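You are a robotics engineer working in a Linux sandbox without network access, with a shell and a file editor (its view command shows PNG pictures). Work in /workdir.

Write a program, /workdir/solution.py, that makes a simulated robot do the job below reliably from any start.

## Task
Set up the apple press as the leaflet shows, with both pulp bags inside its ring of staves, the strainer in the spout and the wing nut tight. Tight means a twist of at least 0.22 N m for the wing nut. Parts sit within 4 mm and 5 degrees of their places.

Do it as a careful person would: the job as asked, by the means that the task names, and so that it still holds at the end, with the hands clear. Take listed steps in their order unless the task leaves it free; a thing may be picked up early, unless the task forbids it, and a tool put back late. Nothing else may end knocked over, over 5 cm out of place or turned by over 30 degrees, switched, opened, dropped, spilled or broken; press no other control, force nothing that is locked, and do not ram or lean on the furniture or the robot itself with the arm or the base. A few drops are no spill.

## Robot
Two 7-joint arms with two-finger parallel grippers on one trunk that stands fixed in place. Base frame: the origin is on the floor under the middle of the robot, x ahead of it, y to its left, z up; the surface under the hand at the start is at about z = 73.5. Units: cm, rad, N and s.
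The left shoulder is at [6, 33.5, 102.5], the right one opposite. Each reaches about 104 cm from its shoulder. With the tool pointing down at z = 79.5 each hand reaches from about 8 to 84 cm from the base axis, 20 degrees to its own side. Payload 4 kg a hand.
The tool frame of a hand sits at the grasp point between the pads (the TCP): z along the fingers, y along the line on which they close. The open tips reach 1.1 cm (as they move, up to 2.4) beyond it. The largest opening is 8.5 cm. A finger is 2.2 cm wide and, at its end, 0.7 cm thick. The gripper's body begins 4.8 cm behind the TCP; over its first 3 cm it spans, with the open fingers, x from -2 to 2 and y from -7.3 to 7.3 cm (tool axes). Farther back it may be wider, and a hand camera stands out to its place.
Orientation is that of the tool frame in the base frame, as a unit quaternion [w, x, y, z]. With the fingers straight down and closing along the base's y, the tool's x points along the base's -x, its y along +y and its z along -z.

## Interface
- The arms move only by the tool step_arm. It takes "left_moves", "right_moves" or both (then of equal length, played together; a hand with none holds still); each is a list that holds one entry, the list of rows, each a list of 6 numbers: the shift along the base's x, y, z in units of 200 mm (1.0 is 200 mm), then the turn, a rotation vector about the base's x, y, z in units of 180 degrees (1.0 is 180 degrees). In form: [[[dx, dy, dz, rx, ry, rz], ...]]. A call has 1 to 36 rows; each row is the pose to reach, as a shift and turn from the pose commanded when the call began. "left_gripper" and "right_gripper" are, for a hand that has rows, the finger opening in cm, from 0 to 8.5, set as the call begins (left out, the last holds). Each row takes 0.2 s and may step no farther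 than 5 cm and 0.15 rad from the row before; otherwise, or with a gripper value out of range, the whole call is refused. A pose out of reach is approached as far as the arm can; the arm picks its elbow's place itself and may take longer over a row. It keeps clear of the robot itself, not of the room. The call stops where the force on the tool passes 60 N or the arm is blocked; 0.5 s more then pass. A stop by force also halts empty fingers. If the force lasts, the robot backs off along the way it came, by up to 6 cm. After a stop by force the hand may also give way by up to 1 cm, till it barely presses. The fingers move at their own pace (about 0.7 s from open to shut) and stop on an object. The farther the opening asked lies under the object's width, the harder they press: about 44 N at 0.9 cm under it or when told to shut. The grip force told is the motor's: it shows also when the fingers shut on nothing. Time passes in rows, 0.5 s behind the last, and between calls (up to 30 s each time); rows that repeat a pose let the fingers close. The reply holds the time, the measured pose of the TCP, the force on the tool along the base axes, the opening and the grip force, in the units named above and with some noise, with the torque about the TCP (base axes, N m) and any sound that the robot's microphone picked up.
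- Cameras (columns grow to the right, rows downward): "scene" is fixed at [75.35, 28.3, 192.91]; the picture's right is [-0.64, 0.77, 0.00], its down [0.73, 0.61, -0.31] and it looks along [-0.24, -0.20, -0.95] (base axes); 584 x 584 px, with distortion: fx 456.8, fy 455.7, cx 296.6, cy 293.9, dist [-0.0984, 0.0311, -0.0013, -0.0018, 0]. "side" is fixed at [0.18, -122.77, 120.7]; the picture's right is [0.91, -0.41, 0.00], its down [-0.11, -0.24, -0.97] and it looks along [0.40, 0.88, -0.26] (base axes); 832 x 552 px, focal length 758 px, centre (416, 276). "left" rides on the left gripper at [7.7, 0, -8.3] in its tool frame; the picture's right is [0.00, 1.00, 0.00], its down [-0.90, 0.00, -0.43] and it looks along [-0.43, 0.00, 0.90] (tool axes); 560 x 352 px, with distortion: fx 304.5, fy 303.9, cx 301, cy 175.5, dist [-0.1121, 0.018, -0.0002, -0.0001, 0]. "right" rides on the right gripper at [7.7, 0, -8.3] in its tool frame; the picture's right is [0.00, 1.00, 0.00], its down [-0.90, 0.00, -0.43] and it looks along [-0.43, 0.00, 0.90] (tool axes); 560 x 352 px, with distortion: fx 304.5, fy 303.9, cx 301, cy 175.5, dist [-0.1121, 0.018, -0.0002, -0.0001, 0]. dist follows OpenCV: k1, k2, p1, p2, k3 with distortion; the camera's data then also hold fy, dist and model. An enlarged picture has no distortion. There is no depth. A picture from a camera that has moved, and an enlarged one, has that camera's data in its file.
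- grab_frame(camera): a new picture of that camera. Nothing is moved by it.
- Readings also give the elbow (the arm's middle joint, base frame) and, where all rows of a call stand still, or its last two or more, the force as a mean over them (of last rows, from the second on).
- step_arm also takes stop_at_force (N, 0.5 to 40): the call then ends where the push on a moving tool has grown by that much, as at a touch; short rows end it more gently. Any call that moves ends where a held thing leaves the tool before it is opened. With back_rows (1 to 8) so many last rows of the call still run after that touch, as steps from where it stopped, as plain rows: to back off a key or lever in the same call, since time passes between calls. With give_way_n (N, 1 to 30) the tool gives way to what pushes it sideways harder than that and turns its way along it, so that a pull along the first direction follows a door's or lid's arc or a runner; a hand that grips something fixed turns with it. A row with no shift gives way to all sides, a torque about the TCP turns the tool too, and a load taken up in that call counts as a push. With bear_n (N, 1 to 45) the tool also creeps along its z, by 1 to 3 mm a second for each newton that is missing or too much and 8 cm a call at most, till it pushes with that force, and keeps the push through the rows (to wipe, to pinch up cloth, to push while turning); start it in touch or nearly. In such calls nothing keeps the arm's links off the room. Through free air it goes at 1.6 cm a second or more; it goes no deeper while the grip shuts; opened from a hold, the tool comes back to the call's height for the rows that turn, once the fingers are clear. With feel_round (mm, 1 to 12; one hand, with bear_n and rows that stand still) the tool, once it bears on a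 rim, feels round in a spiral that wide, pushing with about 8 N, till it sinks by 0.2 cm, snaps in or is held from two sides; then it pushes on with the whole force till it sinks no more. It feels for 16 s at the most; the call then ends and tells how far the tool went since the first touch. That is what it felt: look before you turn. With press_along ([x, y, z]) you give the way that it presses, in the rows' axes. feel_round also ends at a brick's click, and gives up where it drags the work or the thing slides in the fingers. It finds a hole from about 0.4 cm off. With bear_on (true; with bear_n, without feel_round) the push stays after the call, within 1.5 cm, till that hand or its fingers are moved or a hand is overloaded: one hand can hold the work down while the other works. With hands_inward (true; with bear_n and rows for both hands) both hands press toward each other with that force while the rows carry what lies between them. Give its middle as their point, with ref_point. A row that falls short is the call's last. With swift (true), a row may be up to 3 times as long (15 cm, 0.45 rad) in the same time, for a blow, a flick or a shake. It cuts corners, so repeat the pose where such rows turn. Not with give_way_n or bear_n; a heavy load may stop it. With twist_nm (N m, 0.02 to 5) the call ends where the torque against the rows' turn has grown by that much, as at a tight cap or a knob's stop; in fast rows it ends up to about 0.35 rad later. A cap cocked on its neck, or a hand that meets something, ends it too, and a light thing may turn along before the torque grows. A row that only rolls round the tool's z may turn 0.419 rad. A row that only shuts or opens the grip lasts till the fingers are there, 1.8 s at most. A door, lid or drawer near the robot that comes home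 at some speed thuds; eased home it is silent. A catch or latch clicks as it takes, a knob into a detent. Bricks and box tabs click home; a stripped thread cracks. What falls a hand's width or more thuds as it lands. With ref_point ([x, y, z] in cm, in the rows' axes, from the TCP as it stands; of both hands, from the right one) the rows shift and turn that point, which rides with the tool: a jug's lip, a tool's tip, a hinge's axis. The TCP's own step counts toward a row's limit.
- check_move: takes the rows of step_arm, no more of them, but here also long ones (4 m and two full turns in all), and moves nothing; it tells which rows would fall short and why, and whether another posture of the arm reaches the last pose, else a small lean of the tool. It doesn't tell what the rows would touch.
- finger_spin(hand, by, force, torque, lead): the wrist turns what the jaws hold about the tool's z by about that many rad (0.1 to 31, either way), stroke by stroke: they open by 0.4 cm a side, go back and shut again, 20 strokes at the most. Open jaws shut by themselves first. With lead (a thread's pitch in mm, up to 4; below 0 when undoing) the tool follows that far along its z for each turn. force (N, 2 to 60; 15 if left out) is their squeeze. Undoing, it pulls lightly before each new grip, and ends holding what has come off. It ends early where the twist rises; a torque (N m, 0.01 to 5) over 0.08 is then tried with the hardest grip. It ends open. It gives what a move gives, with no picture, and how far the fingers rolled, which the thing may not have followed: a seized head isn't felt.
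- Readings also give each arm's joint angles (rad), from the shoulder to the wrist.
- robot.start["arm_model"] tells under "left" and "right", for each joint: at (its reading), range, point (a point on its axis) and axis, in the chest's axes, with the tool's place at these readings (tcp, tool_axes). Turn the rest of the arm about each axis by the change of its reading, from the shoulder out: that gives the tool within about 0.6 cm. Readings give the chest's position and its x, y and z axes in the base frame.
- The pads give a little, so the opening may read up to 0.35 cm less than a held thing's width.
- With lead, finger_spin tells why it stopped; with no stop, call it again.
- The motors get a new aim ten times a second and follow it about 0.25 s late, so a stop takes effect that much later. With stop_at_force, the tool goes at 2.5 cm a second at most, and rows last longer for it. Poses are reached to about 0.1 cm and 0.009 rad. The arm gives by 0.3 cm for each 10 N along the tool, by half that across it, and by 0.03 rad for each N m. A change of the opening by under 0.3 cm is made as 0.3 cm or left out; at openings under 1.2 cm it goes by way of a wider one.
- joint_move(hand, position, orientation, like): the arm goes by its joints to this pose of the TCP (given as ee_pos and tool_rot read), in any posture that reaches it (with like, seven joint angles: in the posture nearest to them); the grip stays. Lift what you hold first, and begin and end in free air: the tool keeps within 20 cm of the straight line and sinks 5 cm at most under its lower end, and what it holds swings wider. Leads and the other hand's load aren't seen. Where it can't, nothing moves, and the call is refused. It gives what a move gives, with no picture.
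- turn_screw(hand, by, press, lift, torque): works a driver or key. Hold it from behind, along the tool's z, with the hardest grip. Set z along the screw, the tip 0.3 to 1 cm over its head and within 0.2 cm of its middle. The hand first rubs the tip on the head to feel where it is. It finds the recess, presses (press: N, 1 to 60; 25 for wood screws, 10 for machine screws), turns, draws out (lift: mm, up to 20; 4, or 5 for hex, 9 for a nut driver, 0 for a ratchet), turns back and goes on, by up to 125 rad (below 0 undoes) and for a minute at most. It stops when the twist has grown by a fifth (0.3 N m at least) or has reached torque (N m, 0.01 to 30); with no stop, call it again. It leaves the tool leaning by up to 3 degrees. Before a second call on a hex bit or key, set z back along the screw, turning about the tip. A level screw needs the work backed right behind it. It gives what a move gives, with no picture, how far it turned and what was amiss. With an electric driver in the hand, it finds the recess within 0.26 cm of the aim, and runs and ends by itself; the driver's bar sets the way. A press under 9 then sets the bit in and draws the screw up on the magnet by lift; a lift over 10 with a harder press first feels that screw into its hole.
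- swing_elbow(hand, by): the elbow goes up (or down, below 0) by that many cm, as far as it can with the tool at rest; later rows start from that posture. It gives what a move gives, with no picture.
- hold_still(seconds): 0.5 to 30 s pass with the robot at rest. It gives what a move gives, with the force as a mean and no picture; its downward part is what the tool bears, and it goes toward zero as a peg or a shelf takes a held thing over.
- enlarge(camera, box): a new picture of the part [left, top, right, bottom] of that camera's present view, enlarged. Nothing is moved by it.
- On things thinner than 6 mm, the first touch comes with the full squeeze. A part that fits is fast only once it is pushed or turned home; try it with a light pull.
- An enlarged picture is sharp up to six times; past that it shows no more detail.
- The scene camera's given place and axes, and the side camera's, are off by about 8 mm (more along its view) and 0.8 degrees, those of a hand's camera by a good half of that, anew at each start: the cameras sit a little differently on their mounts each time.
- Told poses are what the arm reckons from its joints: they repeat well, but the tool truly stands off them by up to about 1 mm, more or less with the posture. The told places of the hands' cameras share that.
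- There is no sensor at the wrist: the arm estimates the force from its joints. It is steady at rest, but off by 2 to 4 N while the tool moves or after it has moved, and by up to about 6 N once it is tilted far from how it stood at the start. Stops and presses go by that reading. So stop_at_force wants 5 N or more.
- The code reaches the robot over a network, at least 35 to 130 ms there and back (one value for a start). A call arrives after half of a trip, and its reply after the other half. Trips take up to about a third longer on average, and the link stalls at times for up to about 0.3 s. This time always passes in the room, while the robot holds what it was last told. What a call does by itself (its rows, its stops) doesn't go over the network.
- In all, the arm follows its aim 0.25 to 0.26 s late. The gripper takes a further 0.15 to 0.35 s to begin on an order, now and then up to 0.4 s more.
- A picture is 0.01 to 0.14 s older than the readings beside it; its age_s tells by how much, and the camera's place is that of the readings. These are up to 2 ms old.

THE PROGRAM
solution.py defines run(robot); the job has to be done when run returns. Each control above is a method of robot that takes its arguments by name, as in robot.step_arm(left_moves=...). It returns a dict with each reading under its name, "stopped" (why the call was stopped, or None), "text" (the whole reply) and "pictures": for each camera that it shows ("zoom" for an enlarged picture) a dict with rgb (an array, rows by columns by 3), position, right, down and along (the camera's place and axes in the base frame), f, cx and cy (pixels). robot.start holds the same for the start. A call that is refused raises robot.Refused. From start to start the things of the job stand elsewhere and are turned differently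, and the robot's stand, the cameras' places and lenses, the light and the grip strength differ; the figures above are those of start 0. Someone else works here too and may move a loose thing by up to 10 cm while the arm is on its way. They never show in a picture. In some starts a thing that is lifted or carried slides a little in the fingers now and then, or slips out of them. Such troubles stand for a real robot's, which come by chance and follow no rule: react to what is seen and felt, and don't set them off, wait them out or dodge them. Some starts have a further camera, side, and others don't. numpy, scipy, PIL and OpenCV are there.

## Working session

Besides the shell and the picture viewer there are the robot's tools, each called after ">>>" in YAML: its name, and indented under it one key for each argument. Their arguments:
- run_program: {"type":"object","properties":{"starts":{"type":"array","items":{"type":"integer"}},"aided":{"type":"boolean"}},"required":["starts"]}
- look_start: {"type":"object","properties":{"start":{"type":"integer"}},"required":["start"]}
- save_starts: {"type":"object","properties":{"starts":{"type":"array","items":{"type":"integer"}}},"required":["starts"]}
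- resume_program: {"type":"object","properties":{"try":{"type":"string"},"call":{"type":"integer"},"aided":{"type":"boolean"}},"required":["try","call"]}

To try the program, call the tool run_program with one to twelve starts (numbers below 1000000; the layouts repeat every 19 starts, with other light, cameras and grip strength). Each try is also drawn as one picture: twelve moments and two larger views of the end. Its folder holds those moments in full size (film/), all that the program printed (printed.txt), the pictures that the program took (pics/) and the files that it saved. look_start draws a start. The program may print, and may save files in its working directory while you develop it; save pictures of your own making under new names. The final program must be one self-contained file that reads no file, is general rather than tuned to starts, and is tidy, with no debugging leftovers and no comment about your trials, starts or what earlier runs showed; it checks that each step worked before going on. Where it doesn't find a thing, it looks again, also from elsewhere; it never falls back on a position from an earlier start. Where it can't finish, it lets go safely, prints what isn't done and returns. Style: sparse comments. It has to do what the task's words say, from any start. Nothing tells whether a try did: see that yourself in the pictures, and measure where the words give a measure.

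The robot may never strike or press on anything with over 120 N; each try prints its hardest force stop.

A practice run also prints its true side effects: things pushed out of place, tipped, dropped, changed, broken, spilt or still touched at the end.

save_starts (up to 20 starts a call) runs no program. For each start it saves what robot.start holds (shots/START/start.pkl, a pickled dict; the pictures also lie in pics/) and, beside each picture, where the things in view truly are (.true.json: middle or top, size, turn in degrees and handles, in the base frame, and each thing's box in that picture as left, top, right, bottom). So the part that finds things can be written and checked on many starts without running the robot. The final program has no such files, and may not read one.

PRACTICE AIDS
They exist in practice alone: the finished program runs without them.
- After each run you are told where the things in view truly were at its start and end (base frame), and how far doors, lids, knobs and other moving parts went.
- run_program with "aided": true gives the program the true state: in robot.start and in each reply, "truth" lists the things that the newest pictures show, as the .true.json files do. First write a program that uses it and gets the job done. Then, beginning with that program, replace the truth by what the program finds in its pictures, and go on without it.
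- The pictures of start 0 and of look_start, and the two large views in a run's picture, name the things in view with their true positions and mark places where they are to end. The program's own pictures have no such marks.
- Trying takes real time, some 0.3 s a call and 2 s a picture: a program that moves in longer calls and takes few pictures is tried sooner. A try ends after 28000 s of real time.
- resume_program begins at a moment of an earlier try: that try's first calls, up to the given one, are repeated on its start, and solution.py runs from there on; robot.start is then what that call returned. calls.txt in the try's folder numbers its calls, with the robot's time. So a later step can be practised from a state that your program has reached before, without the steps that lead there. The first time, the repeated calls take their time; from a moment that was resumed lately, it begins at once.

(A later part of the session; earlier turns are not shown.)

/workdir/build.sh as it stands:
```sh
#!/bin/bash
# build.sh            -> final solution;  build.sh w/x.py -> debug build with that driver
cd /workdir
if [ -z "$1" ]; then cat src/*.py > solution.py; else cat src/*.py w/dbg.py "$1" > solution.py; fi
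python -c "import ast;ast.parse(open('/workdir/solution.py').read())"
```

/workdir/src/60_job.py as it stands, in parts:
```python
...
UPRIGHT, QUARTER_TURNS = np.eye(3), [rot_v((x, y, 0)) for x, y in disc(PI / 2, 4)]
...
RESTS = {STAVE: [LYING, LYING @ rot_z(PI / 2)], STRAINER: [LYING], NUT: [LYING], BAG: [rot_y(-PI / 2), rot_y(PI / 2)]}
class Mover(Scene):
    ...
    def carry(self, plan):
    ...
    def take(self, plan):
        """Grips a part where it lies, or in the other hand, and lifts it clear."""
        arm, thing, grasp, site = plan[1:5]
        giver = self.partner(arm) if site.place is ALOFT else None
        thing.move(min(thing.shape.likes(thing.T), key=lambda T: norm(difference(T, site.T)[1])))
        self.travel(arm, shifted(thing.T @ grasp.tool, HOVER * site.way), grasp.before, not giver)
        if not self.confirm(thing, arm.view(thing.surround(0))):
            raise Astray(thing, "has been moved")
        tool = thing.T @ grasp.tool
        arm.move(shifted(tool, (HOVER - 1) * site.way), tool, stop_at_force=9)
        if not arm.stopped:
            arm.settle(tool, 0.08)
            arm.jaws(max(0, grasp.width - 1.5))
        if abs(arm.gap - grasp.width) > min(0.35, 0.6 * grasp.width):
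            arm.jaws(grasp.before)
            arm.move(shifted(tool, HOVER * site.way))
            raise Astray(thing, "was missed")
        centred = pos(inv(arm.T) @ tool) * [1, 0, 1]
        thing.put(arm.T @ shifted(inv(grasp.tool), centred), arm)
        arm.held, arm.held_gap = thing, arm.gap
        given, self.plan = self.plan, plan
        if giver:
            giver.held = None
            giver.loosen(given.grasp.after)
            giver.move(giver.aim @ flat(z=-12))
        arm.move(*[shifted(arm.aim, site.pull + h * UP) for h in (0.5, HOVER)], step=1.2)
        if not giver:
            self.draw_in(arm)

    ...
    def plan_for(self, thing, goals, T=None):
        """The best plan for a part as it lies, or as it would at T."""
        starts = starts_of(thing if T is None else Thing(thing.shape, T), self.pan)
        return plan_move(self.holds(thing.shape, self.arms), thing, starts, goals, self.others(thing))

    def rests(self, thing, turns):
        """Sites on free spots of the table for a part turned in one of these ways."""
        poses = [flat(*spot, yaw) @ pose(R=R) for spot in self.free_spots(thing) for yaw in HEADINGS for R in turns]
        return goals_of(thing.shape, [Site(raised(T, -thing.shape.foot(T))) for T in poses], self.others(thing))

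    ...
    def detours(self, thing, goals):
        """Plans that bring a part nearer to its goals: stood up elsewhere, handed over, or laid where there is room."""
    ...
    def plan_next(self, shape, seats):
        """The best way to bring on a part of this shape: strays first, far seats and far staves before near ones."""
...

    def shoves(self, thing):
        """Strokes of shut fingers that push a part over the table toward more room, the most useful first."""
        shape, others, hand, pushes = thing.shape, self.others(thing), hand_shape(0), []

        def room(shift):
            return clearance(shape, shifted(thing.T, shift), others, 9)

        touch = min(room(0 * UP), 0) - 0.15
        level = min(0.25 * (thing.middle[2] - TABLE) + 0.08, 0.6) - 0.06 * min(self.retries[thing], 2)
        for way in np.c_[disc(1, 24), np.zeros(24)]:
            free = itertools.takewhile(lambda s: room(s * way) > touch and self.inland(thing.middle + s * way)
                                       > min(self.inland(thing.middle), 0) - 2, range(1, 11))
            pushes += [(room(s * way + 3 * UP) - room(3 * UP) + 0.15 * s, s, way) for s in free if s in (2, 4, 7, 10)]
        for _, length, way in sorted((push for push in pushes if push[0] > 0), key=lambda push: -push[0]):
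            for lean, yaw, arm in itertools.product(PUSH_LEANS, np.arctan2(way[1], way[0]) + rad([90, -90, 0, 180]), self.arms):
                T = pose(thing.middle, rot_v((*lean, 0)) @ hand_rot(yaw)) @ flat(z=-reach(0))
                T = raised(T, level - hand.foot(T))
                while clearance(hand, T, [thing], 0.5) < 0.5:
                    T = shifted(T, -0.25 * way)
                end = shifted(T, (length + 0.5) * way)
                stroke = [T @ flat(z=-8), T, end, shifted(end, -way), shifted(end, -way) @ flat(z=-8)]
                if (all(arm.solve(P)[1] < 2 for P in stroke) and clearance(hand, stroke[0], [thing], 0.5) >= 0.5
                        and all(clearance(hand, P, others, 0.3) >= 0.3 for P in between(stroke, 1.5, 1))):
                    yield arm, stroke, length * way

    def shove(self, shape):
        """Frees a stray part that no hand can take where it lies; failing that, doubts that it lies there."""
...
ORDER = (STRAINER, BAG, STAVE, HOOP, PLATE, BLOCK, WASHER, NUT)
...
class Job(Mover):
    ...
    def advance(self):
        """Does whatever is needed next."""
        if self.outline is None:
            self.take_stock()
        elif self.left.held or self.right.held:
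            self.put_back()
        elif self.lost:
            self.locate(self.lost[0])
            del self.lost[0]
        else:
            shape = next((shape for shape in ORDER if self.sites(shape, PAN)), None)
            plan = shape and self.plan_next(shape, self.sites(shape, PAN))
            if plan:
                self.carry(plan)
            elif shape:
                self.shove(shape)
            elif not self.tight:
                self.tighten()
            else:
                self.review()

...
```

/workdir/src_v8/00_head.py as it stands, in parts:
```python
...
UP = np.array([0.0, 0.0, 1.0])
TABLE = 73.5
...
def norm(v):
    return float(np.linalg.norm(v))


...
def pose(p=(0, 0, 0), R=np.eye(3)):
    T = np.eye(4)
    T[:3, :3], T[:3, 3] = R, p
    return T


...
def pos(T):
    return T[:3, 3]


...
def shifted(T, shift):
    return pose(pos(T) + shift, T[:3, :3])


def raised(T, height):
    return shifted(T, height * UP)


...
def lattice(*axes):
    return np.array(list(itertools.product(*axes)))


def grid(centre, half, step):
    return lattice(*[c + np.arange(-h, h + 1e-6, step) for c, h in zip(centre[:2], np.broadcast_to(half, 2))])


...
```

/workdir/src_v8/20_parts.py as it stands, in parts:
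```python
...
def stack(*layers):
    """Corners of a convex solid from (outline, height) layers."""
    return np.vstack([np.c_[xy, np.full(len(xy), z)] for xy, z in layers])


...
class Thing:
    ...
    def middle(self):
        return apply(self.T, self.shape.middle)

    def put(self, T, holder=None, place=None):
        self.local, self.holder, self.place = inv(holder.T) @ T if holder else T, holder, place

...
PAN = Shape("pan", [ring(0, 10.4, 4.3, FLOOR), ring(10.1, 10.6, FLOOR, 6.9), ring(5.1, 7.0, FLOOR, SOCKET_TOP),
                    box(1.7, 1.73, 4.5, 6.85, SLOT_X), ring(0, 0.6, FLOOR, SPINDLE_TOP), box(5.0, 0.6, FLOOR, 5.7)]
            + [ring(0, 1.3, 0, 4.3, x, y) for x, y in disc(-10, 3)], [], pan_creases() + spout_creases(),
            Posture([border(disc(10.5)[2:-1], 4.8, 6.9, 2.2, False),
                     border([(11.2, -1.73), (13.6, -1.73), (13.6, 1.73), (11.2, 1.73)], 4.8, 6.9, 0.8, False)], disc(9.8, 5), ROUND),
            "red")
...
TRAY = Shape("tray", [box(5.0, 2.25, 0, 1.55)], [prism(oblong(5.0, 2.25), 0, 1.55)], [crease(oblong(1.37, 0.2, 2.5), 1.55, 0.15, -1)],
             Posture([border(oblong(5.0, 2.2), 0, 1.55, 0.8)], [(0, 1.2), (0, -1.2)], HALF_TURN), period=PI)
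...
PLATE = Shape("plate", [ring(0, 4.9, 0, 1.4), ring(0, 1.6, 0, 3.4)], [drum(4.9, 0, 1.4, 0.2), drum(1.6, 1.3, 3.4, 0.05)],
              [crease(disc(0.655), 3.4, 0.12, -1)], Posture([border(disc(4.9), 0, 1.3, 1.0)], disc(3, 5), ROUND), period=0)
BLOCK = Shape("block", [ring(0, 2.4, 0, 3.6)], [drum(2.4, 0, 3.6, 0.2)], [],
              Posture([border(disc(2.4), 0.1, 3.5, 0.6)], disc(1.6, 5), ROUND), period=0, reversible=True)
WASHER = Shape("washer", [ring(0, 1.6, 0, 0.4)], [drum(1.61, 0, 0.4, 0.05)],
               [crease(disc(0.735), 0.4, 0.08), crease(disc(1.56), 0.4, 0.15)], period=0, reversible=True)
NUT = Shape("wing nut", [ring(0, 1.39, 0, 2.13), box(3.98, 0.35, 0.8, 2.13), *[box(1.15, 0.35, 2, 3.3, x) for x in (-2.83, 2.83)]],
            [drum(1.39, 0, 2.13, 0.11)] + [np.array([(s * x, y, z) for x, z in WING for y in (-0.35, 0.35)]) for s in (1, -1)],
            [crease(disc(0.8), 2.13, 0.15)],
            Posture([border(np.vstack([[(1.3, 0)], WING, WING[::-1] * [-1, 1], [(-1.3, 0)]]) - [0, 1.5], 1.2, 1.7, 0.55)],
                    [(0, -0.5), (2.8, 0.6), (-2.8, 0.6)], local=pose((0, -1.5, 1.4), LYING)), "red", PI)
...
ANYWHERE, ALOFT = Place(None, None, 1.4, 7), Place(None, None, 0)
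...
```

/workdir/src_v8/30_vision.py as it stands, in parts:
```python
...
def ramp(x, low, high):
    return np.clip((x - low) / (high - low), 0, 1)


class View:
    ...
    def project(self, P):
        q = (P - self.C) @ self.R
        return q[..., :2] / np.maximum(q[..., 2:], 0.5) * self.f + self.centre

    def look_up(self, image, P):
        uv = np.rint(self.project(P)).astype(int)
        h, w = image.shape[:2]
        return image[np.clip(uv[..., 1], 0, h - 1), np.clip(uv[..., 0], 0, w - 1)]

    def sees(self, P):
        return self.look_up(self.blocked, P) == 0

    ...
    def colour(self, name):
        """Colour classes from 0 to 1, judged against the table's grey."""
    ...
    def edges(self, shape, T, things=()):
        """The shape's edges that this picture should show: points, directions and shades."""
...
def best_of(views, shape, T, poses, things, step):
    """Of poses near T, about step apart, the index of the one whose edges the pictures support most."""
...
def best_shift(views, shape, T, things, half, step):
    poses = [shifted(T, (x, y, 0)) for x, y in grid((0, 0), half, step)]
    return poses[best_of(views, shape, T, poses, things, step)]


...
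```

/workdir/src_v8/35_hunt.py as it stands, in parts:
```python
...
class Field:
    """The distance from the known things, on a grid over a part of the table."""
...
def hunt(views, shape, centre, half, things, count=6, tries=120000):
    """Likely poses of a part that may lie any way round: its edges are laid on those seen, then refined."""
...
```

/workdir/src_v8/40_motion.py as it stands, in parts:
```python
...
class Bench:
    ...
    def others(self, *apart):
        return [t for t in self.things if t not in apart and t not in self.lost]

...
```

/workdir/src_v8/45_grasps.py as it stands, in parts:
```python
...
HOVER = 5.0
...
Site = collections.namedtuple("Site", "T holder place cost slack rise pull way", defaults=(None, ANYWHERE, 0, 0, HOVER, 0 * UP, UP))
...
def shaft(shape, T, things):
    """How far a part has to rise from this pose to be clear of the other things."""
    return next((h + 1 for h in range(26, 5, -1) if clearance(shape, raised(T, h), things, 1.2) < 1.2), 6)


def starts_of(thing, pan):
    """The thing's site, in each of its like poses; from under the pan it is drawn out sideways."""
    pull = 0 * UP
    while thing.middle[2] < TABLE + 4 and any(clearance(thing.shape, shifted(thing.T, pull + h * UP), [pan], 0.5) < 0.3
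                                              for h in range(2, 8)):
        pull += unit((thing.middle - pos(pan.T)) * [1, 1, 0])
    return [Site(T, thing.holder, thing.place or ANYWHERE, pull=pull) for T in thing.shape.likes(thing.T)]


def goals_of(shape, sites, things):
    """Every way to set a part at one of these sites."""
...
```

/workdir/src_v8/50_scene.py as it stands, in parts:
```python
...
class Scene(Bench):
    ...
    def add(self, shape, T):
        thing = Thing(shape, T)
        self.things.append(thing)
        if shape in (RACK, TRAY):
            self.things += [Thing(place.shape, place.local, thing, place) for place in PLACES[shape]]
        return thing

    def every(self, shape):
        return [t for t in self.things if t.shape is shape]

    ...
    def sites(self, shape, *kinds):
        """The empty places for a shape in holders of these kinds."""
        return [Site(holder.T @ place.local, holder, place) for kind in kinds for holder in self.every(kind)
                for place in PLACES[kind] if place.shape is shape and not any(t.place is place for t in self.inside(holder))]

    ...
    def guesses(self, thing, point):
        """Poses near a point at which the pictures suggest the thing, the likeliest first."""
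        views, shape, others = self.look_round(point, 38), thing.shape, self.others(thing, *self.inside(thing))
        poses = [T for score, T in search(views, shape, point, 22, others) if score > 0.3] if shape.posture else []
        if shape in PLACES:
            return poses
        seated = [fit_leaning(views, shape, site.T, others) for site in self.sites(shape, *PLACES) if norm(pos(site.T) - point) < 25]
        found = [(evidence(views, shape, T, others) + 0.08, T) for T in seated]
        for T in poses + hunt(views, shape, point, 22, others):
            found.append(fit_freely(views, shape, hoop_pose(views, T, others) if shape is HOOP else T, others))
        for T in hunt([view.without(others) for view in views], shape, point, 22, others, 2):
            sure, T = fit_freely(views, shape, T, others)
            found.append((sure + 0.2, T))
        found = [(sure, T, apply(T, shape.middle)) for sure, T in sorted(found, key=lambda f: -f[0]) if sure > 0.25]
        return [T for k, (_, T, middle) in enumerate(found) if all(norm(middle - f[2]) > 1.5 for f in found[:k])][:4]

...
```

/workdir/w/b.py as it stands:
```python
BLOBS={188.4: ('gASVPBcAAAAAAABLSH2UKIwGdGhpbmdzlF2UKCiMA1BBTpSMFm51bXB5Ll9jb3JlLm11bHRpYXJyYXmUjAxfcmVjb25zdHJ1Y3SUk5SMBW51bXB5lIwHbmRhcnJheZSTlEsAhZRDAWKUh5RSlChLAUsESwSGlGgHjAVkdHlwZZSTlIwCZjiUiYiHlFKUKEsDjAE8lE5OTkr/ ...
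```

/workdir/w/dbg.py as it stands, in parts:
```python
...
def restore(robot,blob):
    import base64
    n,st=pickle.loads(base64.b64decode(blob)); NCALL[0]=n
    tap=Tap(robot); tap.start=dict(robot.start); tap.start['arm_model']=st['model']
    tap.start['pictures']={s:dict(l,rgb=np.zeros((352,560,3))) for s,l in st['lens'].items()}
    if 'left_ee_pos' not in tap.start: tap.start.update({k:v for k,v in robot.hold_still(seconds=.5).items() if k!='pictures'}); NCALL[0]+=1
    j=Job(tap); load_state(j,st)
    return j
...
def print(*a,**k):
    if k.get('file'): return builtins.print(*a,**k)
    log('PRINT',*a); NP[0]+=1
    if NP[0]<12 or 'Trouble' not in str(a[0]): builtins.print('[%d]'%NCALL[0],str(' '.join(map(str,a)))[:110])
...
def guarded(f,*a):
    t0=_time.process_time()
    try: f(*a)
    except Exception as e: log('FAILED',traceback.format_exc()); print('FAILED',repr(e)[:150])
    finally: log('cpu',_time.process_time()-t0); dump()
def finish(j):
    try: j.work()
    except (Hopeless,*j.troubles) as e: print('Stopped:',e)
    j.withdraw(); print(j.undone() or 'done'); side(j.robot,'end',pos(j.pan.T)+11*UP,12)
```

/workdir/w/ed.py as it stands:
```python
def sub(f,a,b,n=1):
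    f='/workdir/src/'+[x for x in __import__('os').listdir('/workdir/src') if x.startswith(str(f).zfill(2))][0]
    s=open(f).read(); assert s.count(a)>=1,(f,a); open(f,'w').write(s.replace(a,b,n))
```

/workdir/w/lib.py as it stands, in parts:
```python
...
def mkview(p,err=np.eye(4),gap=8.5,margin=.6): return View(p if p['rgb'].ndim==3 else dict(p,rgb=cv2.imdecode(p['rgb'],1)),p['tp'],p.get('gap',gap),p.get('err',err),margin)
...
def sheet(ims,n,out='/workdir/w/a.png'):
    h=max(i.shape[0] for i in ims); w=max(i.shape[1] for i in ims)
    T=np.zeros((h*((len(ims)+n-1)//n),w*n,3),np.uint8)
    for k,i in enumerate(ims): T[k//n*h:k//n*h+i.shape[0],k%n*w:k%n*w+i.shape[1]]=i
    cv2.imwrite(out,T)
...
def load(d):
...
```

View /workdir/runs/039_start138/film/11_3247s.png

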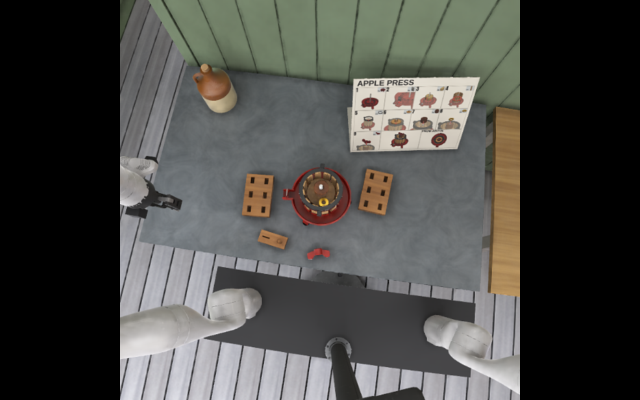

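```bash
cd /workdir/w; awk -F'[][]' '$2>=449 && $2<=482' ../runs/039_start138/log.txt | grep -E 'free|search' | cut -c1-110 | head -24; cat lib.py | head -60; cat multi.py; cat p2.py | head -40; python multi.py 039_start138:101,102,103,104,246,247
```

```text
[458] free washer [101, 102, 103, 104] 0.10 [52.48 20.23 81.77] tilt 89
[458] free washer [101, 102, 103, 104] 0.03 [51.77 21.69 75.1 ] tilt 90
[458] free washer [101, 102, 103, 104] 0.10 [52.34 20.51 81.25] tilt 88
[458] free washer [101, 102, 103, 104] 0.03 [52.04 21.47 75.1 ] tilt 90
[458] free washer [101, 102, 103, 104] 0.11 [52.28 20.35 81.99] tilt 89
[458] free washer [101, 102, 103, 104] 0.20 [52.8  20.42 82.04] tilt 75
[458] free washer [101, 102, 103, 104] 0.17 [38.95 17.64 90.24] tilt 45
[458] free washer [101, 102, 103, 104] 0.18 [38.03 15.45 89.55] tilt 48
[476] free washer [108, 109, 110, 111] 0.28 [35.32 13.88 81.72] tilt 89
[476] free washer [108, 109, 110, 111] 0.30 [50.49 21.98 82.02] tilt 69
[476] free washer [108, 109, 110, 111] 0.11 [36.06 13.92 75.1 ] tilt 90
[476] free washer [108, 109, 110, 111] 0.16 [52.07 22.35 76.64] tilt 82
[476] free washer [108, 109, 110, 111] 0.15 [35.11 12.74 80.88] tilt 84
[476] free washer [108, 109, 110, 111] 0.26 [50.88 21.97 81.59] tilt 73
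[476] free washer [108, 109, 110, 111] 0.04 [16.86 11.59 75.1 ] tilt 90
[476] free washer [108, 109, 110, 111] 0.08 [21.83  4.26 75.1 ] tilt 90
import glob,pickle,time
for _f in sorted(glob.glob('/workdir/src/*.py')): exec(compile(open(_f).read(),_f,'exec'))
np.set_printoptions(precision=3,suppress=True,linewidth=170)
def mkview(p,err=np.eye(4),gap=8.5,margin=.6): return View(p if p['rgb'].ndim==3 else dict(p,rgb=cv2.imdecode(p['rgb'],1)),p['tp'],p.get('gap',gap),p.get('err',err),margin)
def draw(v,items,k=1,im=None):
    if im is None:
        im=v.rgb[:,:,::-1].copy(); im[v.blocked>0]=im[v.blocked>0]*.6+np.array([80,0,0])
        im=cv2.resize(im,None,fx=k,fy=k,interpolation=cv2.INTER_CUBIC)
    for sh,T in items:
        P=v.edges(sh,T)[:,:3] if (sh.solids or len(sh.creases)) else apply(T,sh.cloud)
        for p in (v.project(P)+.5)*k-.5: cv2.circle(im,(int(p[0]*16),int(p[1]*16)),14,(0,255,0),-1,cv2.LINE_AA,4)
    return im
def sheet(ims,n,out='/workdir/w/a.png'):
    h=max(i.shape[0] for i in ims); w=max(i.shape[1] for i in ims)
    T=np.zeros((h*((len(ims)+n-1)//n),w*n,3),np.uint8)
    for k,i in enumerate(ims): T[k//n*h:k//n*h+i.shape[0],k%n*w:k%n*w+i.shape[1]]=i
    cv2.imwrite(out,T)
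def fmt(T): return '(%.2f %.2f %.2f %.1f)'%(*pos(T),np.degrees(yaw_of(T)))
import os
if os.path.exists('/workdir/w/a.png'): os.remove('/workdir/w/a.png')
def load(d):
    o=pickle.load(open('/workdir/runs/%s/out.pkl'%d,'rb')); o['V']=lambda i:mkview(o['pics'][i],margin=o['pics'][i]['margin'])
    for f in o['fits']: f['th']=[Thing(globals()[n],T) for n,T in f['things'] if n in globals()]; f['sh']=globals()[f['shape']]
    return o
import sys
from lib import *
ims=[]
for a in sys.argv[1:]:
    d,idx=a.split(':'); o=pickle.load(open(glob.glob('/workdir/runs/%s*/out.pkl'%d)[0] if '_' in d else d,'rb'))
    for i in map(int,idx.split(',')):
        p=o['pics'][i]; v=mkview(p,margin=p['margin']); im=v.rgb[:,:,::-1].copy()
        for k,f in enumerate([f for f in o['fits'] if i in f['pics']][-3:]):
            for u in f['uv'][f['pics'].index(i)]: cv2.circle(im,(int(u[0]*16),int(u[1]*16)),12,[(0,255,0),(255,255,0),(255,0,255)][k],-1,cv2.LINE_AA,4)
        cv2.putText(im,'%s %d c%d'%(d,i,p['call']),(3,14),0,.5,(0,255,255),1); ims.append(im)
sheet(ims,3 if len(ims)!=4 else 2)
from lib import *
import sys
exec(open('/workdir/w/dbg.py').read().replace("open('log.txt','w')","open('/tmp/log.txt','w')"))
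def job_from(run,markname='stock'):
    o=pickle.load(open(glob.glob('/workdir/runs/%s/out.pkl'%run)[0],'rb')); n,st=o['extra']['marks'][markname]
    class R:
        start=pickle.load(open('/workdir/shots/0/start.pkl','rb')); Refused=KeyError
    R.start['arm_model']=st['model']
    j=Job(R)
    if 'lost' in st: load_state(j,st); return j
    for nm,loc,h in st['things']:
        if h is None: j.add(globals()[nm],loc)
    j.pan=j.things[0]; j.outline=cv2.convexHull(np.array([t.T[:2, 3] for t in j.others()], np.float32))
    return j
def lean(T): return 180-np.degrees(tilt_of(T))
def step(j,shape,quiet=False):
    t=time.time(); p=j.plan_next(shape,j.sites(shape,PAN)); t1=time.time(); a=p.arm
    a.gap=p.grasp.width; a.T=a.aim=shifted(p.start.T@p.grasp.tool,p.start.pull+5*UP); a.q=a.solve(a.T)[0]; a.held=p.thing; p.thing.holder=a; p.thing.place=None; p.thing.local=inv(p.grasp.tool)
    try: up,down,q=j.route(a,raised(p.goal.T,p.goal.rise+p.goal.slack)@p.grasp.tool,a.gap); lev=up[-1][2,3]
    except Trouble: lev=-1
    a.let_go().put(p.goal.T,p.goal.holder,p.goal.holder and p.goal.place)
    txt='%s %s c%.1f w%.1f lean %.0f>%.0f %s%s%s lev %.0f %.1fs'%(shape.name[:5],a.side[0],p.cost,p.grasp.width,lean(p.start.T@p.grasp.tool),lean(p.goal.T@p.grasp.tool),where(p.goal),' slack' if p.goal.slack else '',' pull' if p.start.pull.any() else '',lev,t1-t)
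    return p,txt
if __name__=='__main__':
  for r in sys.argv[1:]:
    j=job_from(r)
    for shape in ORDER:
        for _ in j.sites(shape,PAN): builtins.print(step(j,shape)[1])
```

View /workdir/w/a.png

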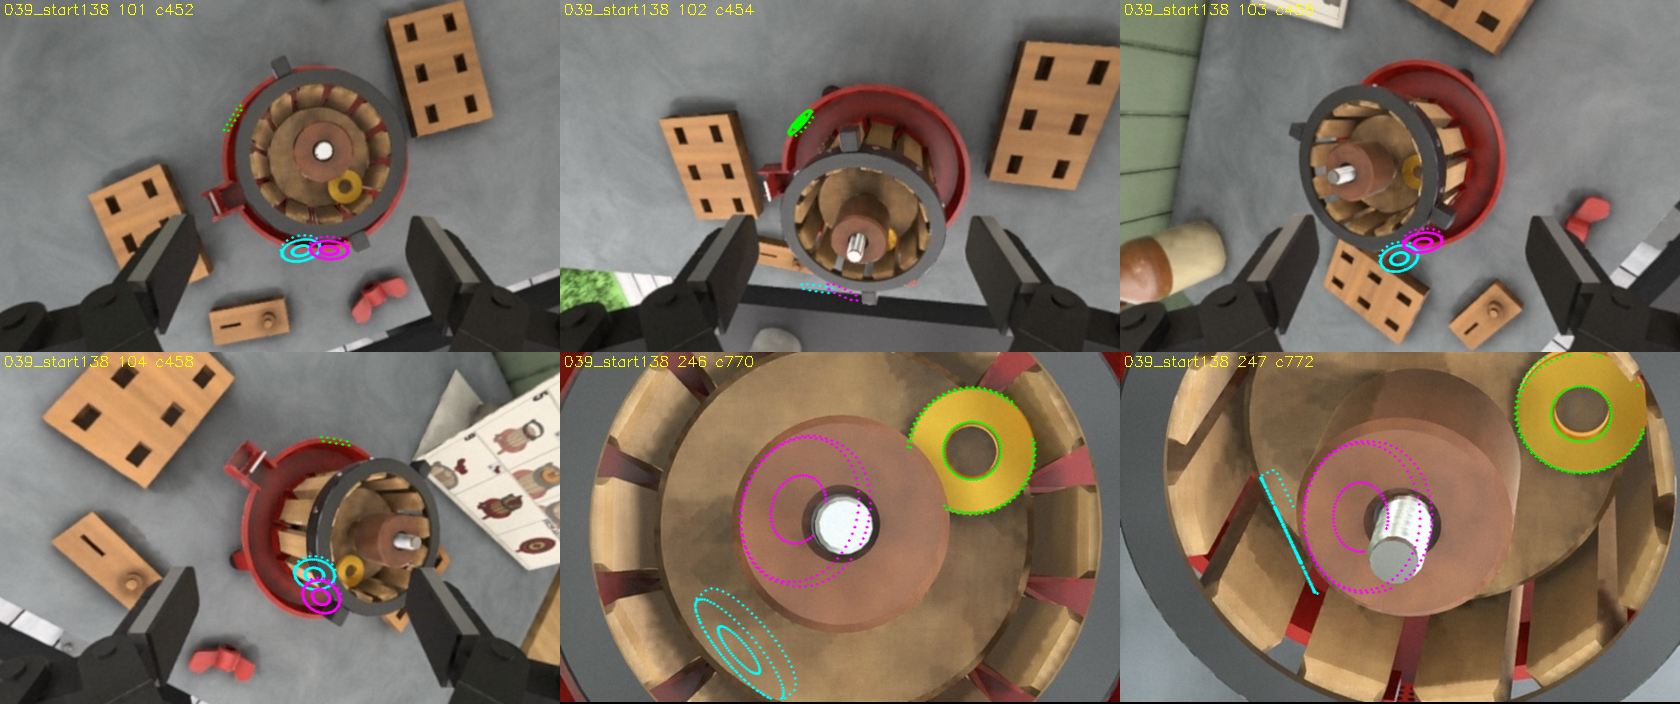

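```bash
cd /workdir/w; cat > /tmp/e.py <<'EOF'
from ed import sub
sub(30,"""                             ruddy=cv2.erode(red, np.ones((9, 9), np.uint8)))""",
"""                             ruddy=cv2.erode(red, np.ones((9, 9), np.uint8)), brass=ramp(g - b - abs(r - g), 0.2, 0.7))""")
sub(35,"""def fit_freely(views""","""def brass_spot(views, centre, half, things):
    \"\"\"The point in free space round which the pictures show most brass, and how much.\"\"\"
    field = Field(centre, half, things)
    P = field.origin + field.STEP * np.argwhere(field.d > 0.1)
    maps = [cv2.GaussianBlur(v.colour("brass") * (v.blocked == 0), (0, 0), 0.9 * v.f / norm(centre - v.C)) for v in views]
    brass = sum(v.look_up(image, P) for v, image in zip(views, maps)) / len(views)
    return P[brass.argmax()], brass.max()


def fit_freely(views""")
EOF
PYTHONPATH=.:$PYTHONPATH python /tmp/e.py; cat > s42.py <<'EOF'
from lib import *
out=[]
for d in sorted(glob.glob('/workdir/runs/03[4-9]_start*')):
    o=pickle.load(open(d+'/out.pkl','rb'))
    f=[f for f in o['fits'] if f['shape']=='WASHER']
    if not f: continue
    W=pos(f[0]['T'])+.4*UP; own=[];rest=[]
    for p in o['pics'][:9]:
        v=mkview(p,margin=.6); m=cv2.GaussianBlur(v.colour('brass')*(v.blocked==0),(0,0),.9*v.f/50)
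        G=stack((grid((55,15),(30,60),.5),TABLE+1)); ok=v.sees(G)
        if v.sees(W): own.append(v.look_up(m,W+np.c_[grid((0,0),1.5,.3),np.zeros(121)]).max())
        far=np.linalg.norm(v.project(G)-v.project(W),axis=1)>35
        s=v.look_up(m,G)*ok*far; rest.append((s.max(),G[s.argmax()][:2]))
    r=max(rest,key=lambda r:r[0]); out.append((np.median(own),r[0],d[-12:],r[1]))
a=np.array([o[:2] for o in out]); print(len(a),np.percentile(a[:,0],[0,5,25,50,100]),np.percentile(a[:,1],[0,50,75,95,100]))
for o in sorted(out,key=lambda o:o[0]-o[1])[:12]: print('%.2f %.2f'%o[:2],*o[2:])
EOF
python s42.py
```

```text
63 [0.39  0.484 0.522 0.554 0.62 ] [0.002 0.016 0.03  0.066 0.146]
0.52 0.15 /034_start98 [54. 36.]
0.39 0.01 039_start140 [73.5 49.5]
0.43 0.02 /034_start92 [69.  42.5]
0.55 0.12 035_start108 [70.  50.5]
0.55 0.12 036_start108 [70.  50.5]
0.48 0.02 037_start119 [42.  51.5]
0.52 0.05 036_start114 [66. 49.]
0.50 0.03 039_start138 [43. 52.]
0.48 0.01 038_start132 [72.  40.5]
0.51 0.04 038_start133 [64.5 50. ]
0.51 0.03 037_start114 [66. 49.]
0.49 0.00 038_start130 [63.5  3. ]
```

```bash
cd /workdir/w; cat > s43.py <<'EOF'
from lib import *
R=[]
for d in sorted(glob.glob('/workdir/runs/03[4-9]_start*')):
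    o=load(d.split('/')[-1]); seen=set()
    for f in o['fits']:
        if f['shape']!='WASHER' or (tuple(f['pics']) in seen and not f.get('free')): continue
        seen.add(tuple(f['pics']))
        if f['share']<.4: continue
        for i in f['pics'][:1]:
            v=o['V'](i); E=v.edges(WASHER,f['T'],f['th'])
            if len(E)<10: continue
            b=v.look_up(cv2.dilate(v.colour('brass'),np.ones((9,9),np.uint8)),E[:,:3])
            R.append((bool(f.get('free')),f['share'],(b>.1).mean(),(b>.3).mean(),d[-12:],i))
for free in (False,True):
    r=sorted([x for x in R if x[0]==free],key=lambda x:x[2]); print(free,len(r),np.percentile([x[2] for x in r],[0,5,25,50,100]))
    for x in (r[:8] if not free else r[-9:]): print('  sup %.2f brass %.2f %.2f'%x[1:4],*x[4:])
EOF
python s43.py; cat e12.py; cat d1.py | head -30; cat e14.py; cat blobs.py
```

```text
False 244 [0.    0.36  0.493 1.    1.   ]
  sup 0.69 brass 0.00 0.00 039_start138 139
  sup 0.52 brass 0.00 0.00 039_start138 242
  sup 0.67 brass 0.00 0.00 039_start138 325
  sup 0.99 brass 0.07 0.00 /034_start92 23
  sup 0.99 brass 0.08 0.00 038_start137 23
  sup 0.99 brass 0.15 0.00 038_start130 23
  sup 0.99 brass 0.24 0.00 038_start132 23
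  sup 0.99 brass 0.27 0.04 036_start110 22
True 31 [0. 0. 0. 0. 1.]
  sup 0.44 brass 0.00 0.00 039_start138 382
  sup 0.51 brass 0.00 0.00 039_start138 382
  sup 0.42 brass 0.00 0.00 039_start138 382
  sup 0.44 brass 0.00 0.00 039_start138 382
  sup 0.40 brass 0.00 0.00 039_start138 382
  sup 0.96 brass 0.99 0.97 039_start138 278
  sup 0.96 brass 0.99 0.99 039_start138 262
  sup 0.96 brass 0.99 0.99 039_start138 246
  sup 0.96 brass 1.00 0.99 039_start138 278
TRUTH=[None]
_ga=Tap.__getattr__
def ga(s,n):
    f=_ga(s,n)
    def call(**k):
        out=f(**k)
        if out.get('truth'): TRUTH[0]=out['truth']
        return out
    return call
Tap.__getattr__=ga
_loc2=Scene.locate
def loc2(self,t):
    try: _loc2(self,t)
    finally:
        if TRUTH[0]:
            c=sorted([np.array(x['centre']) for x in TRUTH[0] if t.shape.name in x['name']],key=lambda c:norm(c-t.middle))
            log('TRUTH',t.shape.name,c[0] if c else None,'err %.2f'%norm(c[0]-t.middle) if c else '')
Scene.locate=loc2
DROPPED=set(); RNG=[None]
_sd=Mover.set_down
def sd(j,a,grasp,site,shaken,anyhow=False):
    t=a.held; rng=RNG[0]
    if id(t) not in DROPPED:
        DROPPED.add(id(t))
        if rng.random()<CHANCE.get(t.shape,0):
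            up,down,q=j.route(a,shifted(site.T,site.pull+(site.slack+site.rise)*UP)@inv(t.local),a.gap)
            if rng.random()<UPSHARE.get(t.shape,.6) and len(up)>1: path=between(up,2.,.1); f=rng.random()**1.2; kind='up'
            else:
                if len(up)>1: a.move(*up[1:])
                path=between(list(a.arc(a.T,a.q,down[0],q)),3.,.12); f=rng.random()**1.5; kind='swing'
            k=int(f*(len(path)-1))
            for i in range(0,k,30): a.play(path[i:min(i+30,k)])
            a.held=None; a.play(path[k:k+3],grip=min(8.5,a.gap+1.)); a.held=t
            log('DROP',t.shape.name,kind,fmt(t.T)); raise Astray(a.let_go(),'dropped '+kind)
    _sd(j,a,grasp,site,shaken,anyhow)
Mover.set_down=sd
def droprun(j,until=None):
    RNG[0]=np.random.default_rng(int(abs(j.robot.start['left_ee_pos'][0]*1000+j.robot.start['right_ee_pos'][1]*100)))
    n=0; res=[]; cur=None
    for step in range(90):
        if j.outline is not None and not j.lost and until and until(j): break
        try:
            now=len(j.inside(j.pan)) if j.pan else 0
            n=n+1 if now==cur else 0; cur=now
            if n>14 and not(j.left.held or j.right.held): raise Hopeless('loop')
            j.advance()
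        except j.troubles as e:
            log('PRINT Trouble:',e)
            if 'dropped' in str(e) or 'slipped' in str(e): res.append(e.thing.shape.name[:5]+('*' if 'slipped' in str(e) else ''))
            if isinstance(e,Astray) and e.thing not in j.lost: j.lost.append(e.thing)
        except Hopeless as e:
            print('HOPELESS',e); n=0
            shape=next((s for s in ORDER if j.sites(s,PAN)),None)
            if shape is None or 'pan is not' in str(e): break
            bad=(j.lost+[t for t in j.every(shape) if not t.holder]+[t for t in j.every(shape) if t.holder is not j.pan])[0]
            if bad.shape not in ORDER: break
            site=j.sites(bad.shape,PAN)[0]
            if bad in j.lost: j.lost.remove(bad)
            else: j.things.append(Thing(Shape('junk',bad.shape.bulk),bad.T)); globals()['JUNK%d'%len(j.things)]=j.things[-1].shape
            bad.put(site.T,j.pan,site.place)
            if shape not in(STRAINER,STAVE): break
        if j.tight: break
    j.withdraw(); print('drops',' '.join(res),'seated',len(j.inside(j.pan)),'tight',j.tight); side(j.robot,'end',pos(j.pan.T)+11*UP,12)
CHANCE={BAG:.7,HOOP:.6,PLATE:.6,BLOCK:.9,NUT:1,WASHER:.3}; UPSHARE={}
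def run(robot): guarded(lambda: droprun(Job(Tap(robot))))
def upto(j,n):
    n+=len([t for t in j.inside(j.pan) if t not in j.lost])
    for _ in range(12):
        if len(j.inside(j.pan))>=n and not j.lost: break
        try: j.advance()
        except j.troubles as e:
            print('Trouble:',e)
            if isinstance(e,Astray) and e.thing not in j.lost: j.lost.append(e.thing)
    j.withdraw(); print(len(j.inside(j.pan)),'of',n); side(j.robot,'end',pos(j.pan.T)+11*UP,12,'scene')
def run(robot):
    blob,n=BLOBS[min(BLOBS,key=lambda t:abs(t-robot.start['time_s']))]
    guarded(lambda: upto(restore(robot,blob),n))
import sys,pickle,base64,glob
out={}
for a in sys.argv[1:]:
    r,m,n=a.split(':'); o=pickle.load(open('/workdir/runs/%s/out.pkl'%r,'rb')); c,st=o['extra']['marks'][m]
    t=float([l for l in open('/workdir/runs/%s/calls.txt'%r) if l.split()[0]==str(c)][0].split()[1])
    out[t]=(base64.b64encode(pickle.dumps((c,st))).decode(),int(n)); print(r,c,t,len([1 for x in st['things'] if x[2]==0]),file=sys.stderr)
print('BLOBS=%r'%out)
```

```bash
cd /workdir/w; cat > /tmp/v.py <<'EOF'
from lib import *
ims=[]
for d,i in (('034_start92',23),('038_start137',23),('038_start130',23)):
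    o=load(d); v=o['V'](i); ims.append(cv2.resize(np.vstack([v.rgb[:,:,::-1],np.dstack([v.colour('brass')*255]*3).astype(np.uint8)]),None,fx=.6,fy=.6))
sheet(ims,3)
EOF
PYTHONPATH=. python /tmp/v.py
```

```text
Traceback (most recent call last):
  File "/tmp/v.py", line 1, in <module>
    from lib import *
  File "/workdir/w/lib.py", line 2, in <module>
    for _f in sorted(glob.glob('/workdir/src/*.py')): exec(compile(open(_f).read(),_f,'exec'))
                                                      ~~~~^^^^^^^^^^^^^^^^^^^^^^^^^^^^^^^^^^^^
  File "/workdir/src/00_head.py", line 8, in <module>
    import cv2
ModuleNotFoundError: No module named 'cv2'
```

View /workdir/w/a.png

```text
The path /workdir/w/a.png does not exist. Please provide a valid path.
```

```bash
cd /workdir/w; PYTHONPATH=.:$PYTHONPATH python /tmp/v.py
```

```text
(no output)
```

View /workdir/w/a.png

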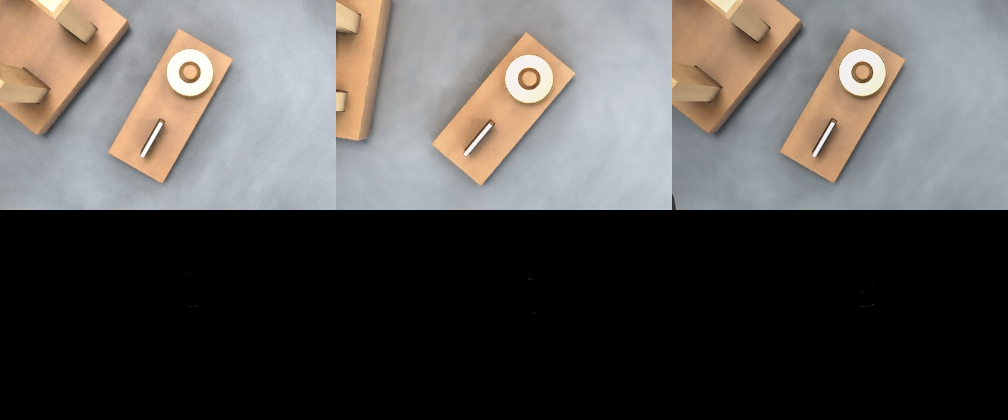

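```bash
cd /workdir/w; cat > s44.py <<'EOF'
from lib import *
o=load('039_start138'); true=np.array([42.2,11.87,86.15]); done=set()
for f in o['fits']:
    if not f.get('free') or f['shape']!='WASHER' or tuple(f['pics']) in done: continue
    done.add(tuple(f['pics']))
    if o['pics'][f['pics'][0]]['f']>400: continue
    V=[o['V'](i) for i in f['pics']]; th=f['th']; v=V[0]; point=v.C+38*v.R[:,2]
    if abs(point[:2]-true[:2]).max()>20: continue
    plate=[t for t in th if t.shape is PLATE][0]
    t=time.time(); s,b=brass_spot(V,point,22,th); t1=time.time()
    T=best_shift(V,WASHER,raised(plate.T,1.4),(),4.2,.14); e=fit_freely(V,WASHER,T,th); t2=time.time()
    H=hunt(V,WASHER,plate.middle,6,th,3); t3=time.time()
    print(f['pics'][0],point.round(0),'brass %.2f err %.1f'%(b,norm(s-true)),'| level err %.1f ev %.2f'%(norm(pos(T)-true),e[0]),'| hunt',['%.1f'%norm(pos(h)-true) for h in H],'t %.1f %.1f %.1f'%(t1-t,t2-t1,t3-t2))
EOF
python s44.py
```

```text
101 [44. 16. 77.] brass 0.40 err 1.0 | level err 0.3 ev 0.87 | hunt ['7.5', '7.5', '7.2'] t 1.0 0.6 5.9
108 [39. 17. 77.] brass 0.36 err 0.9 | level err 0.3 ev 0.90 | hunt ['6.4', '7.0', '6.9'] t 0.9 0.6 6.1
242 [44.  3. 77.] brass 0.33 err 0.9 | level err 0.3 ev 0.87 | hunt ['8.5', '8.2', '8.3'] t 0.9 0.6 5.8
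250 [42. 12. 77.] brass 0.37 err 0.7 | level err 0.3 ev 0.88 | hunt ['8.9', '9.0', '9.2'] t 0.9 0.6 6.0
270 [40. 18. 77.] brass 0.45 err 1.0 | level err 0.3 ev 0.80 | hunt ['7.2', '7.4', '7.3'] t 0.8 0.5 5.3
```

```bash
cd /workdir/w; cat > /tmp/e.py <<'EOF'
from ed import sub
sub(35,'''def brass_spot(views, centre, half, things):
    """The point in free space round which the pictures show most brass, and how much."""''','''def brass_poses(views, centre, half, things):
    """A level pose for the washer where the pictures show most brass, if they show any."""''')
sub(35,'''    return P[brass.argmax()], brass.max()
''','''    T = pose(P[brass.argmax()])
    poses = [shifted(T, shift) for shift in lattice(*[np.arange(-1.4, 1.5, 0.2)] * 3)]
    return [poses[best_of(views, WASHER, T, poses, (), 0.2)]] if brass.max() > 0.1 else []
''')
sub(50,'''        for T in poses + hunt(views, shape, point, 22, others):''','''        if shape is WASHER:
            found += [(1, T) for T in brass_poses(views, point, 22, others)]
            poses = [best_shift(views, shape, raised(plate.T, 1.4), (), 4.2, 0.14) for plate in self.every(PLATE)]
        for T in poses + hunt(views, shape, point, 22, others):''')
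sub(45,'''    return [Site(T, thing.holder, thing.place or ANYWHERE, pull=pull) for T''','''    rise = shaft(thing.shape, thing.T, [pan]) if thing.holder is pan else HOVER
    return [Site(T, thing.holder, thing.place or ANYWHERE, rise=rise, pull=pull) for T''')
sub(60,"site.pull + h * UP) for h in (0.5, HOVER)], step=1.2)","site.pull + h * UP) for h in (0.5, site.rise)], step=1.2)")
sub(60,'''    def shoves(self, thing):''','''    def on_plate(self):
        """The washer or nut that has fallen on the plate, if any."""
        foot = pos(self.every(PLATE)[0].T)
        return next((t for t in self.every(WASHER) + self.every(NUT)
                     if not t.holder and norm((t.middle - foot)[:2]) < 5.4 and t.middle[2] > foot[2] + 1), None)

    def dig_out(self, stray):
        """The next plan to free a part on the plate: the stack comes off the spindle, then the part off the plate."""
        thing = next((t for shape in (WASHER, BLOCK, PLATE) for t in self.every(shape) if t.holder is self.pan), stray)
        goals = goals_of(thing.shape, self.sites(thing.shape, TRAY), self.others(thing))
        goals += self.rests(thing, [UPRIGHT] + RESTS.get(thing.shape, []))
        plan = self.plan_for(thing, goals)
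        if thing is stray:
            return plan or next(filter(None, self.detours(stray, goals)), None)
        if plan:
            stray.put(stray.T, thing if thing.shape is PLATE else None)
            self.lost.append(stray)
        return plan

    def shoves(self, thing):''')
sub(60,'''            shape = next((shape for shape in ORDER if self.sites(shape, PAN)), None)
            plan = shape and self.plan_next(shape, self.sites(shape, PAN))
            if plan:
                self.carry(plan)
            elif shape:
                self.shove(shape)
''','''            shape, stray = next((shape for shape in ORDER if self.sites(shape, PAN)), None), self.on_plate()
            trapped = stray and (stray.shape is not shape or sum(self.failed.values()) > 2)
            plan = shape and not trapped and self.plan_next(shape, self.sites(shape, PAN)) or stray and self.dig_out(stray)
            if plan:
                self.carry(plan)
            elif shape:
                self.shove(stray.shape if stray else shape)
''')
EOF
PYTHONPATH=.:$PYTHONPATH python /tmp/e.py; cat > e15.py <<'EOF'
def run(robot):
    blob,n=BLOBS[min(BLOBS,key=lambda t:abs(t-robot.start['time_s']))]
    guarded(lambda: finish(restore(robot,blob)))
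EOF
python blobs.py 039_start138:l449:2 > b.py; cat b.py e15.py > drv.py; cd ..; ./build.sh w/drv.py
```

```text
039_start138 449 1026.3 18
```

>>> resume_program:
  try: "039_start138"
  call: 449

```text
start 138: the program ran to its end; ended at 1864 s after 326 calls; force stops 0; side effects: none; picture: runs/040_start138/film.png
truly, at the start (base frame, cm): apple press pan middle [45.6, 14.6, 83.4], turned -176.0 degrees; beech stave middle [38.3, 38.7, 79.6], turned 4.0 degrees; beech stave middle [43.7, 39.1, 79.6], turned 4.0 degrees; beech stave middle [49.1, 39.5, 79.6], turned 4.0 degrees; beech stave middle [38.7, 33.5, 79.6], turned 4.0 degrees; beech stave middle [44.1, 33.9, 79.6], turned 4.0 degrees; beech stave middle [49.4, 34.3, 79.6], turned 4.0 degrees; beech stave middle [46.3, -3.0, 79.6], turned -5.0 degrees; beech stave middle [51.7, -3.5, 79.6], turned -5.0 degrees; beech stave middle [57.1, -4.0, 79.6], turned -5.0 degrees; beech stave middle [45.9, -8.2, 79.6], turned -5.0 degrees; beech stave middle [51.2, -8.7, 79.6], turned -5.0 degrees; beech stave middle [56.6, -9.2, 79.6], turned -5.0 degrees; apple pulp bag middle [27.4, 46.0, 76.5], turned -92.0 degrees; apple pulp bag middle [35.6, 67.0, 76.5], turned 75.0 degrees; spout strainer middle [29.1, 30.9, 75.8], turned -99.0 degrees
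truly, at the end (base frame, cm): apple press pan middle [45.6, 14.6, 83.4], turned -176.0 degrees; beech stave middle [39.8, 14.5, 84.0], turned 79.0 degrees; beech stave middle [40.0, 11.3, 84.0], turned -71.0 degrees; beech stave middle [41.8, 8.8, 84.0], turned -40.0 degrees; beech stave middle [41.2, 17.3, 84.0], turned 49.0 degrees; beech stave middle [43.7, 19.0, 84.0], turned 19.0 degrees; beech stave middle [46.8, 19.3, 84.0], turned 170.0 degrees; beech stave middle [44.6, 7.5, 84.0], turned -10.0 degrees; beech stave middle [47.7, 7.7, 84.0], turned 20.0 degrees; beech stave middle [50.3, 9.5, 84.0], turned 49.0 degrees; beech stave middle [49.6, 18.0, 84.0], turned 139.0 degrees; beech stave middle [51.4, 15.3, 84.0], turned 109.0 degrees; beech stave middle [51.6, 12.2, 84.0], turned 79.0 degrees; apple pulp bag middle [42.9, 13.0, 81.5], turned -175.0 degrees; apple pulp bag middle [48.7, 13.6, 81.5], turned 8.0 degrees; spout strainer middle [44.8, 25.4, 80.4], turned 4.0 degrees
[570] Trouble: the plate slipped out of the fingers
[773] done
```

```bash
cd /workdir; grep -E 'PLAN|LOCATED|PRINT|LOWERED|HOLD' runs/040_start138/log.txt | cut -c1-150; cd w; python - <<'EOF'
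import cv2,glob,numpy as np
f=sorted(glob.glob('/workdir/runs/040_start138/film/*.png'))
ims=[cv2.resize(cv2.imread(x)[110:290,200:460],None,fx=1.5,fy=1.5) for x in f[4:]]
for im,x in zip(ims,f[4:]): cv2.putText(im,x.split('/')[-1],(3,14),0,.5,(0,255,255),1)
cv2.imwrite('a.png',np.vstack([np.hstack(ims[:4]),np.hstack(ims[4:8])]))
EOF
```

```text
[466] LOCATED washer (42.13 11.97 85.96 y142.4 t3.9) [42.14 11.98 86.16] table
[466] PLAN block left cost 0.3 w 4.8 g 0 pan (45.81 13.39 91.53 y-85.4 t0.0) pull [0. 0.] -> table (52.00 58.00 77.13 y-135.0 t0.0) slack 0
[482] HOLD block pic 10 0.97 (dz0.02 x0.00 p-0.0 y0.0)
[484] LOWERED block short 0.04 offset [0. 0. 0.]
[504] LOCATED washer (42.22 11.92 85.87 y107.7 t1.3) [42.22 11.92 86.07] table
[504] PLAN plate left cost 1.2 w 3.2 g 0 pan (45.80 13.28 88.83 y-10.4 t0.0) pull [0. 0.] -> table (70.00 32.00 77.83 y-150.0 t0.0) slack 0
[518] HOLD plate pic 22 0.93 (dz-0.02 x-0.01 p0.0 y0.0)
[520] LOWERED plate short 0.02 offset [0. 0. 0.]
[542] LOCATED washer (71.75 35.31 74.94 y-153.1 t0.1) [71.75 35.31 75.14] table
[542] PLAN washer left cost 5.8 w 3.2 g 14 table (71.75 35.31 77.39 y-153.1 t0.1) pull [0. 0.] -> table (36.00 62.00 75.95 y-120.0 t0.0) slack 0
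[556] HOLD washer pic 35 0.99 (dz0.08 x0.01 p0.1 y0.0)
[558] LOWERED washer short 0.05 offset [0. 0. 0.]
[561] PLAN plate left cost 0.8 w 3.2 g 0 table (69.94 31.94 77.83 y135.0 t0.0) pull [0. 0.] -> pan (45.78 13.35 88.83 y-85.4 t0.0) slack 0
[570] PRINT Trouble: the plate slipped out of the fingers
[587] LOCATED plate (69.30 36.76 73.50 y-37.2 t0.0) [69.3  36.76 75.2 ] table
[587] PLAN plate left cost 1.0 w 3.2 g 1 table (69.41 37.03 77.81 y67.8 t10.0) pull [0. 0.] -> pan (45.95 13.12 88.81 y-55.4 t10.0) slack 0
[600] HOLD plate pic 48 0.92 (dz0.04 x-0.04 p-0.1 y0.0)
[602] LOWERED plate short 0.00 offset [0. 0. 0.]
[605] PLAN block left cost 0.0 w 4.8 g 0 table (52.05 58.00 77.13 y-135.0 t0.0) pull [0. 0.] -> pan (45.78 13.35 91.53 y-85.4 t0.0) slack 0
[621] HOLD block pic 52 0.81 (dz0.03 x-0.00 p0.0 y-0.0)
[623] LOWERED block short 0.00 offset [0. 0. 0.]
[626] PLAN washer left cost 3.2 w 3.2 g 7 table (36.00 62.01 75.83 y-120.0 t0.0) pull [0. 0.] -> pan (45.78 13.35 93.83 y-85.4 t0.0) slack 0.45
[640] HOLD washer pic 56 0.96 (dz-0.04 x-0.00 p-0.0 y0.0)
[642] LOWERED washer short -0.47 offset [ 0.09 -0.04  0.  ]
[645] PLAN wing nut right cost 2.7 w 8.0 g 1 table (25.52 11.19 75.46 y-163.9 t20.0) pull [0. 0.] -> pan (45.97 12.83 95.18 y109.6 t70.0) slack 0
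[661] HOLD wing nut pic 60 0.85 (dz0.00 x0.04 p0.7 y-0.7)
[663] LOWERED wing nut short 0.09 offset [-0.02 -0.01  0.  ]
[773] PRINT done
```

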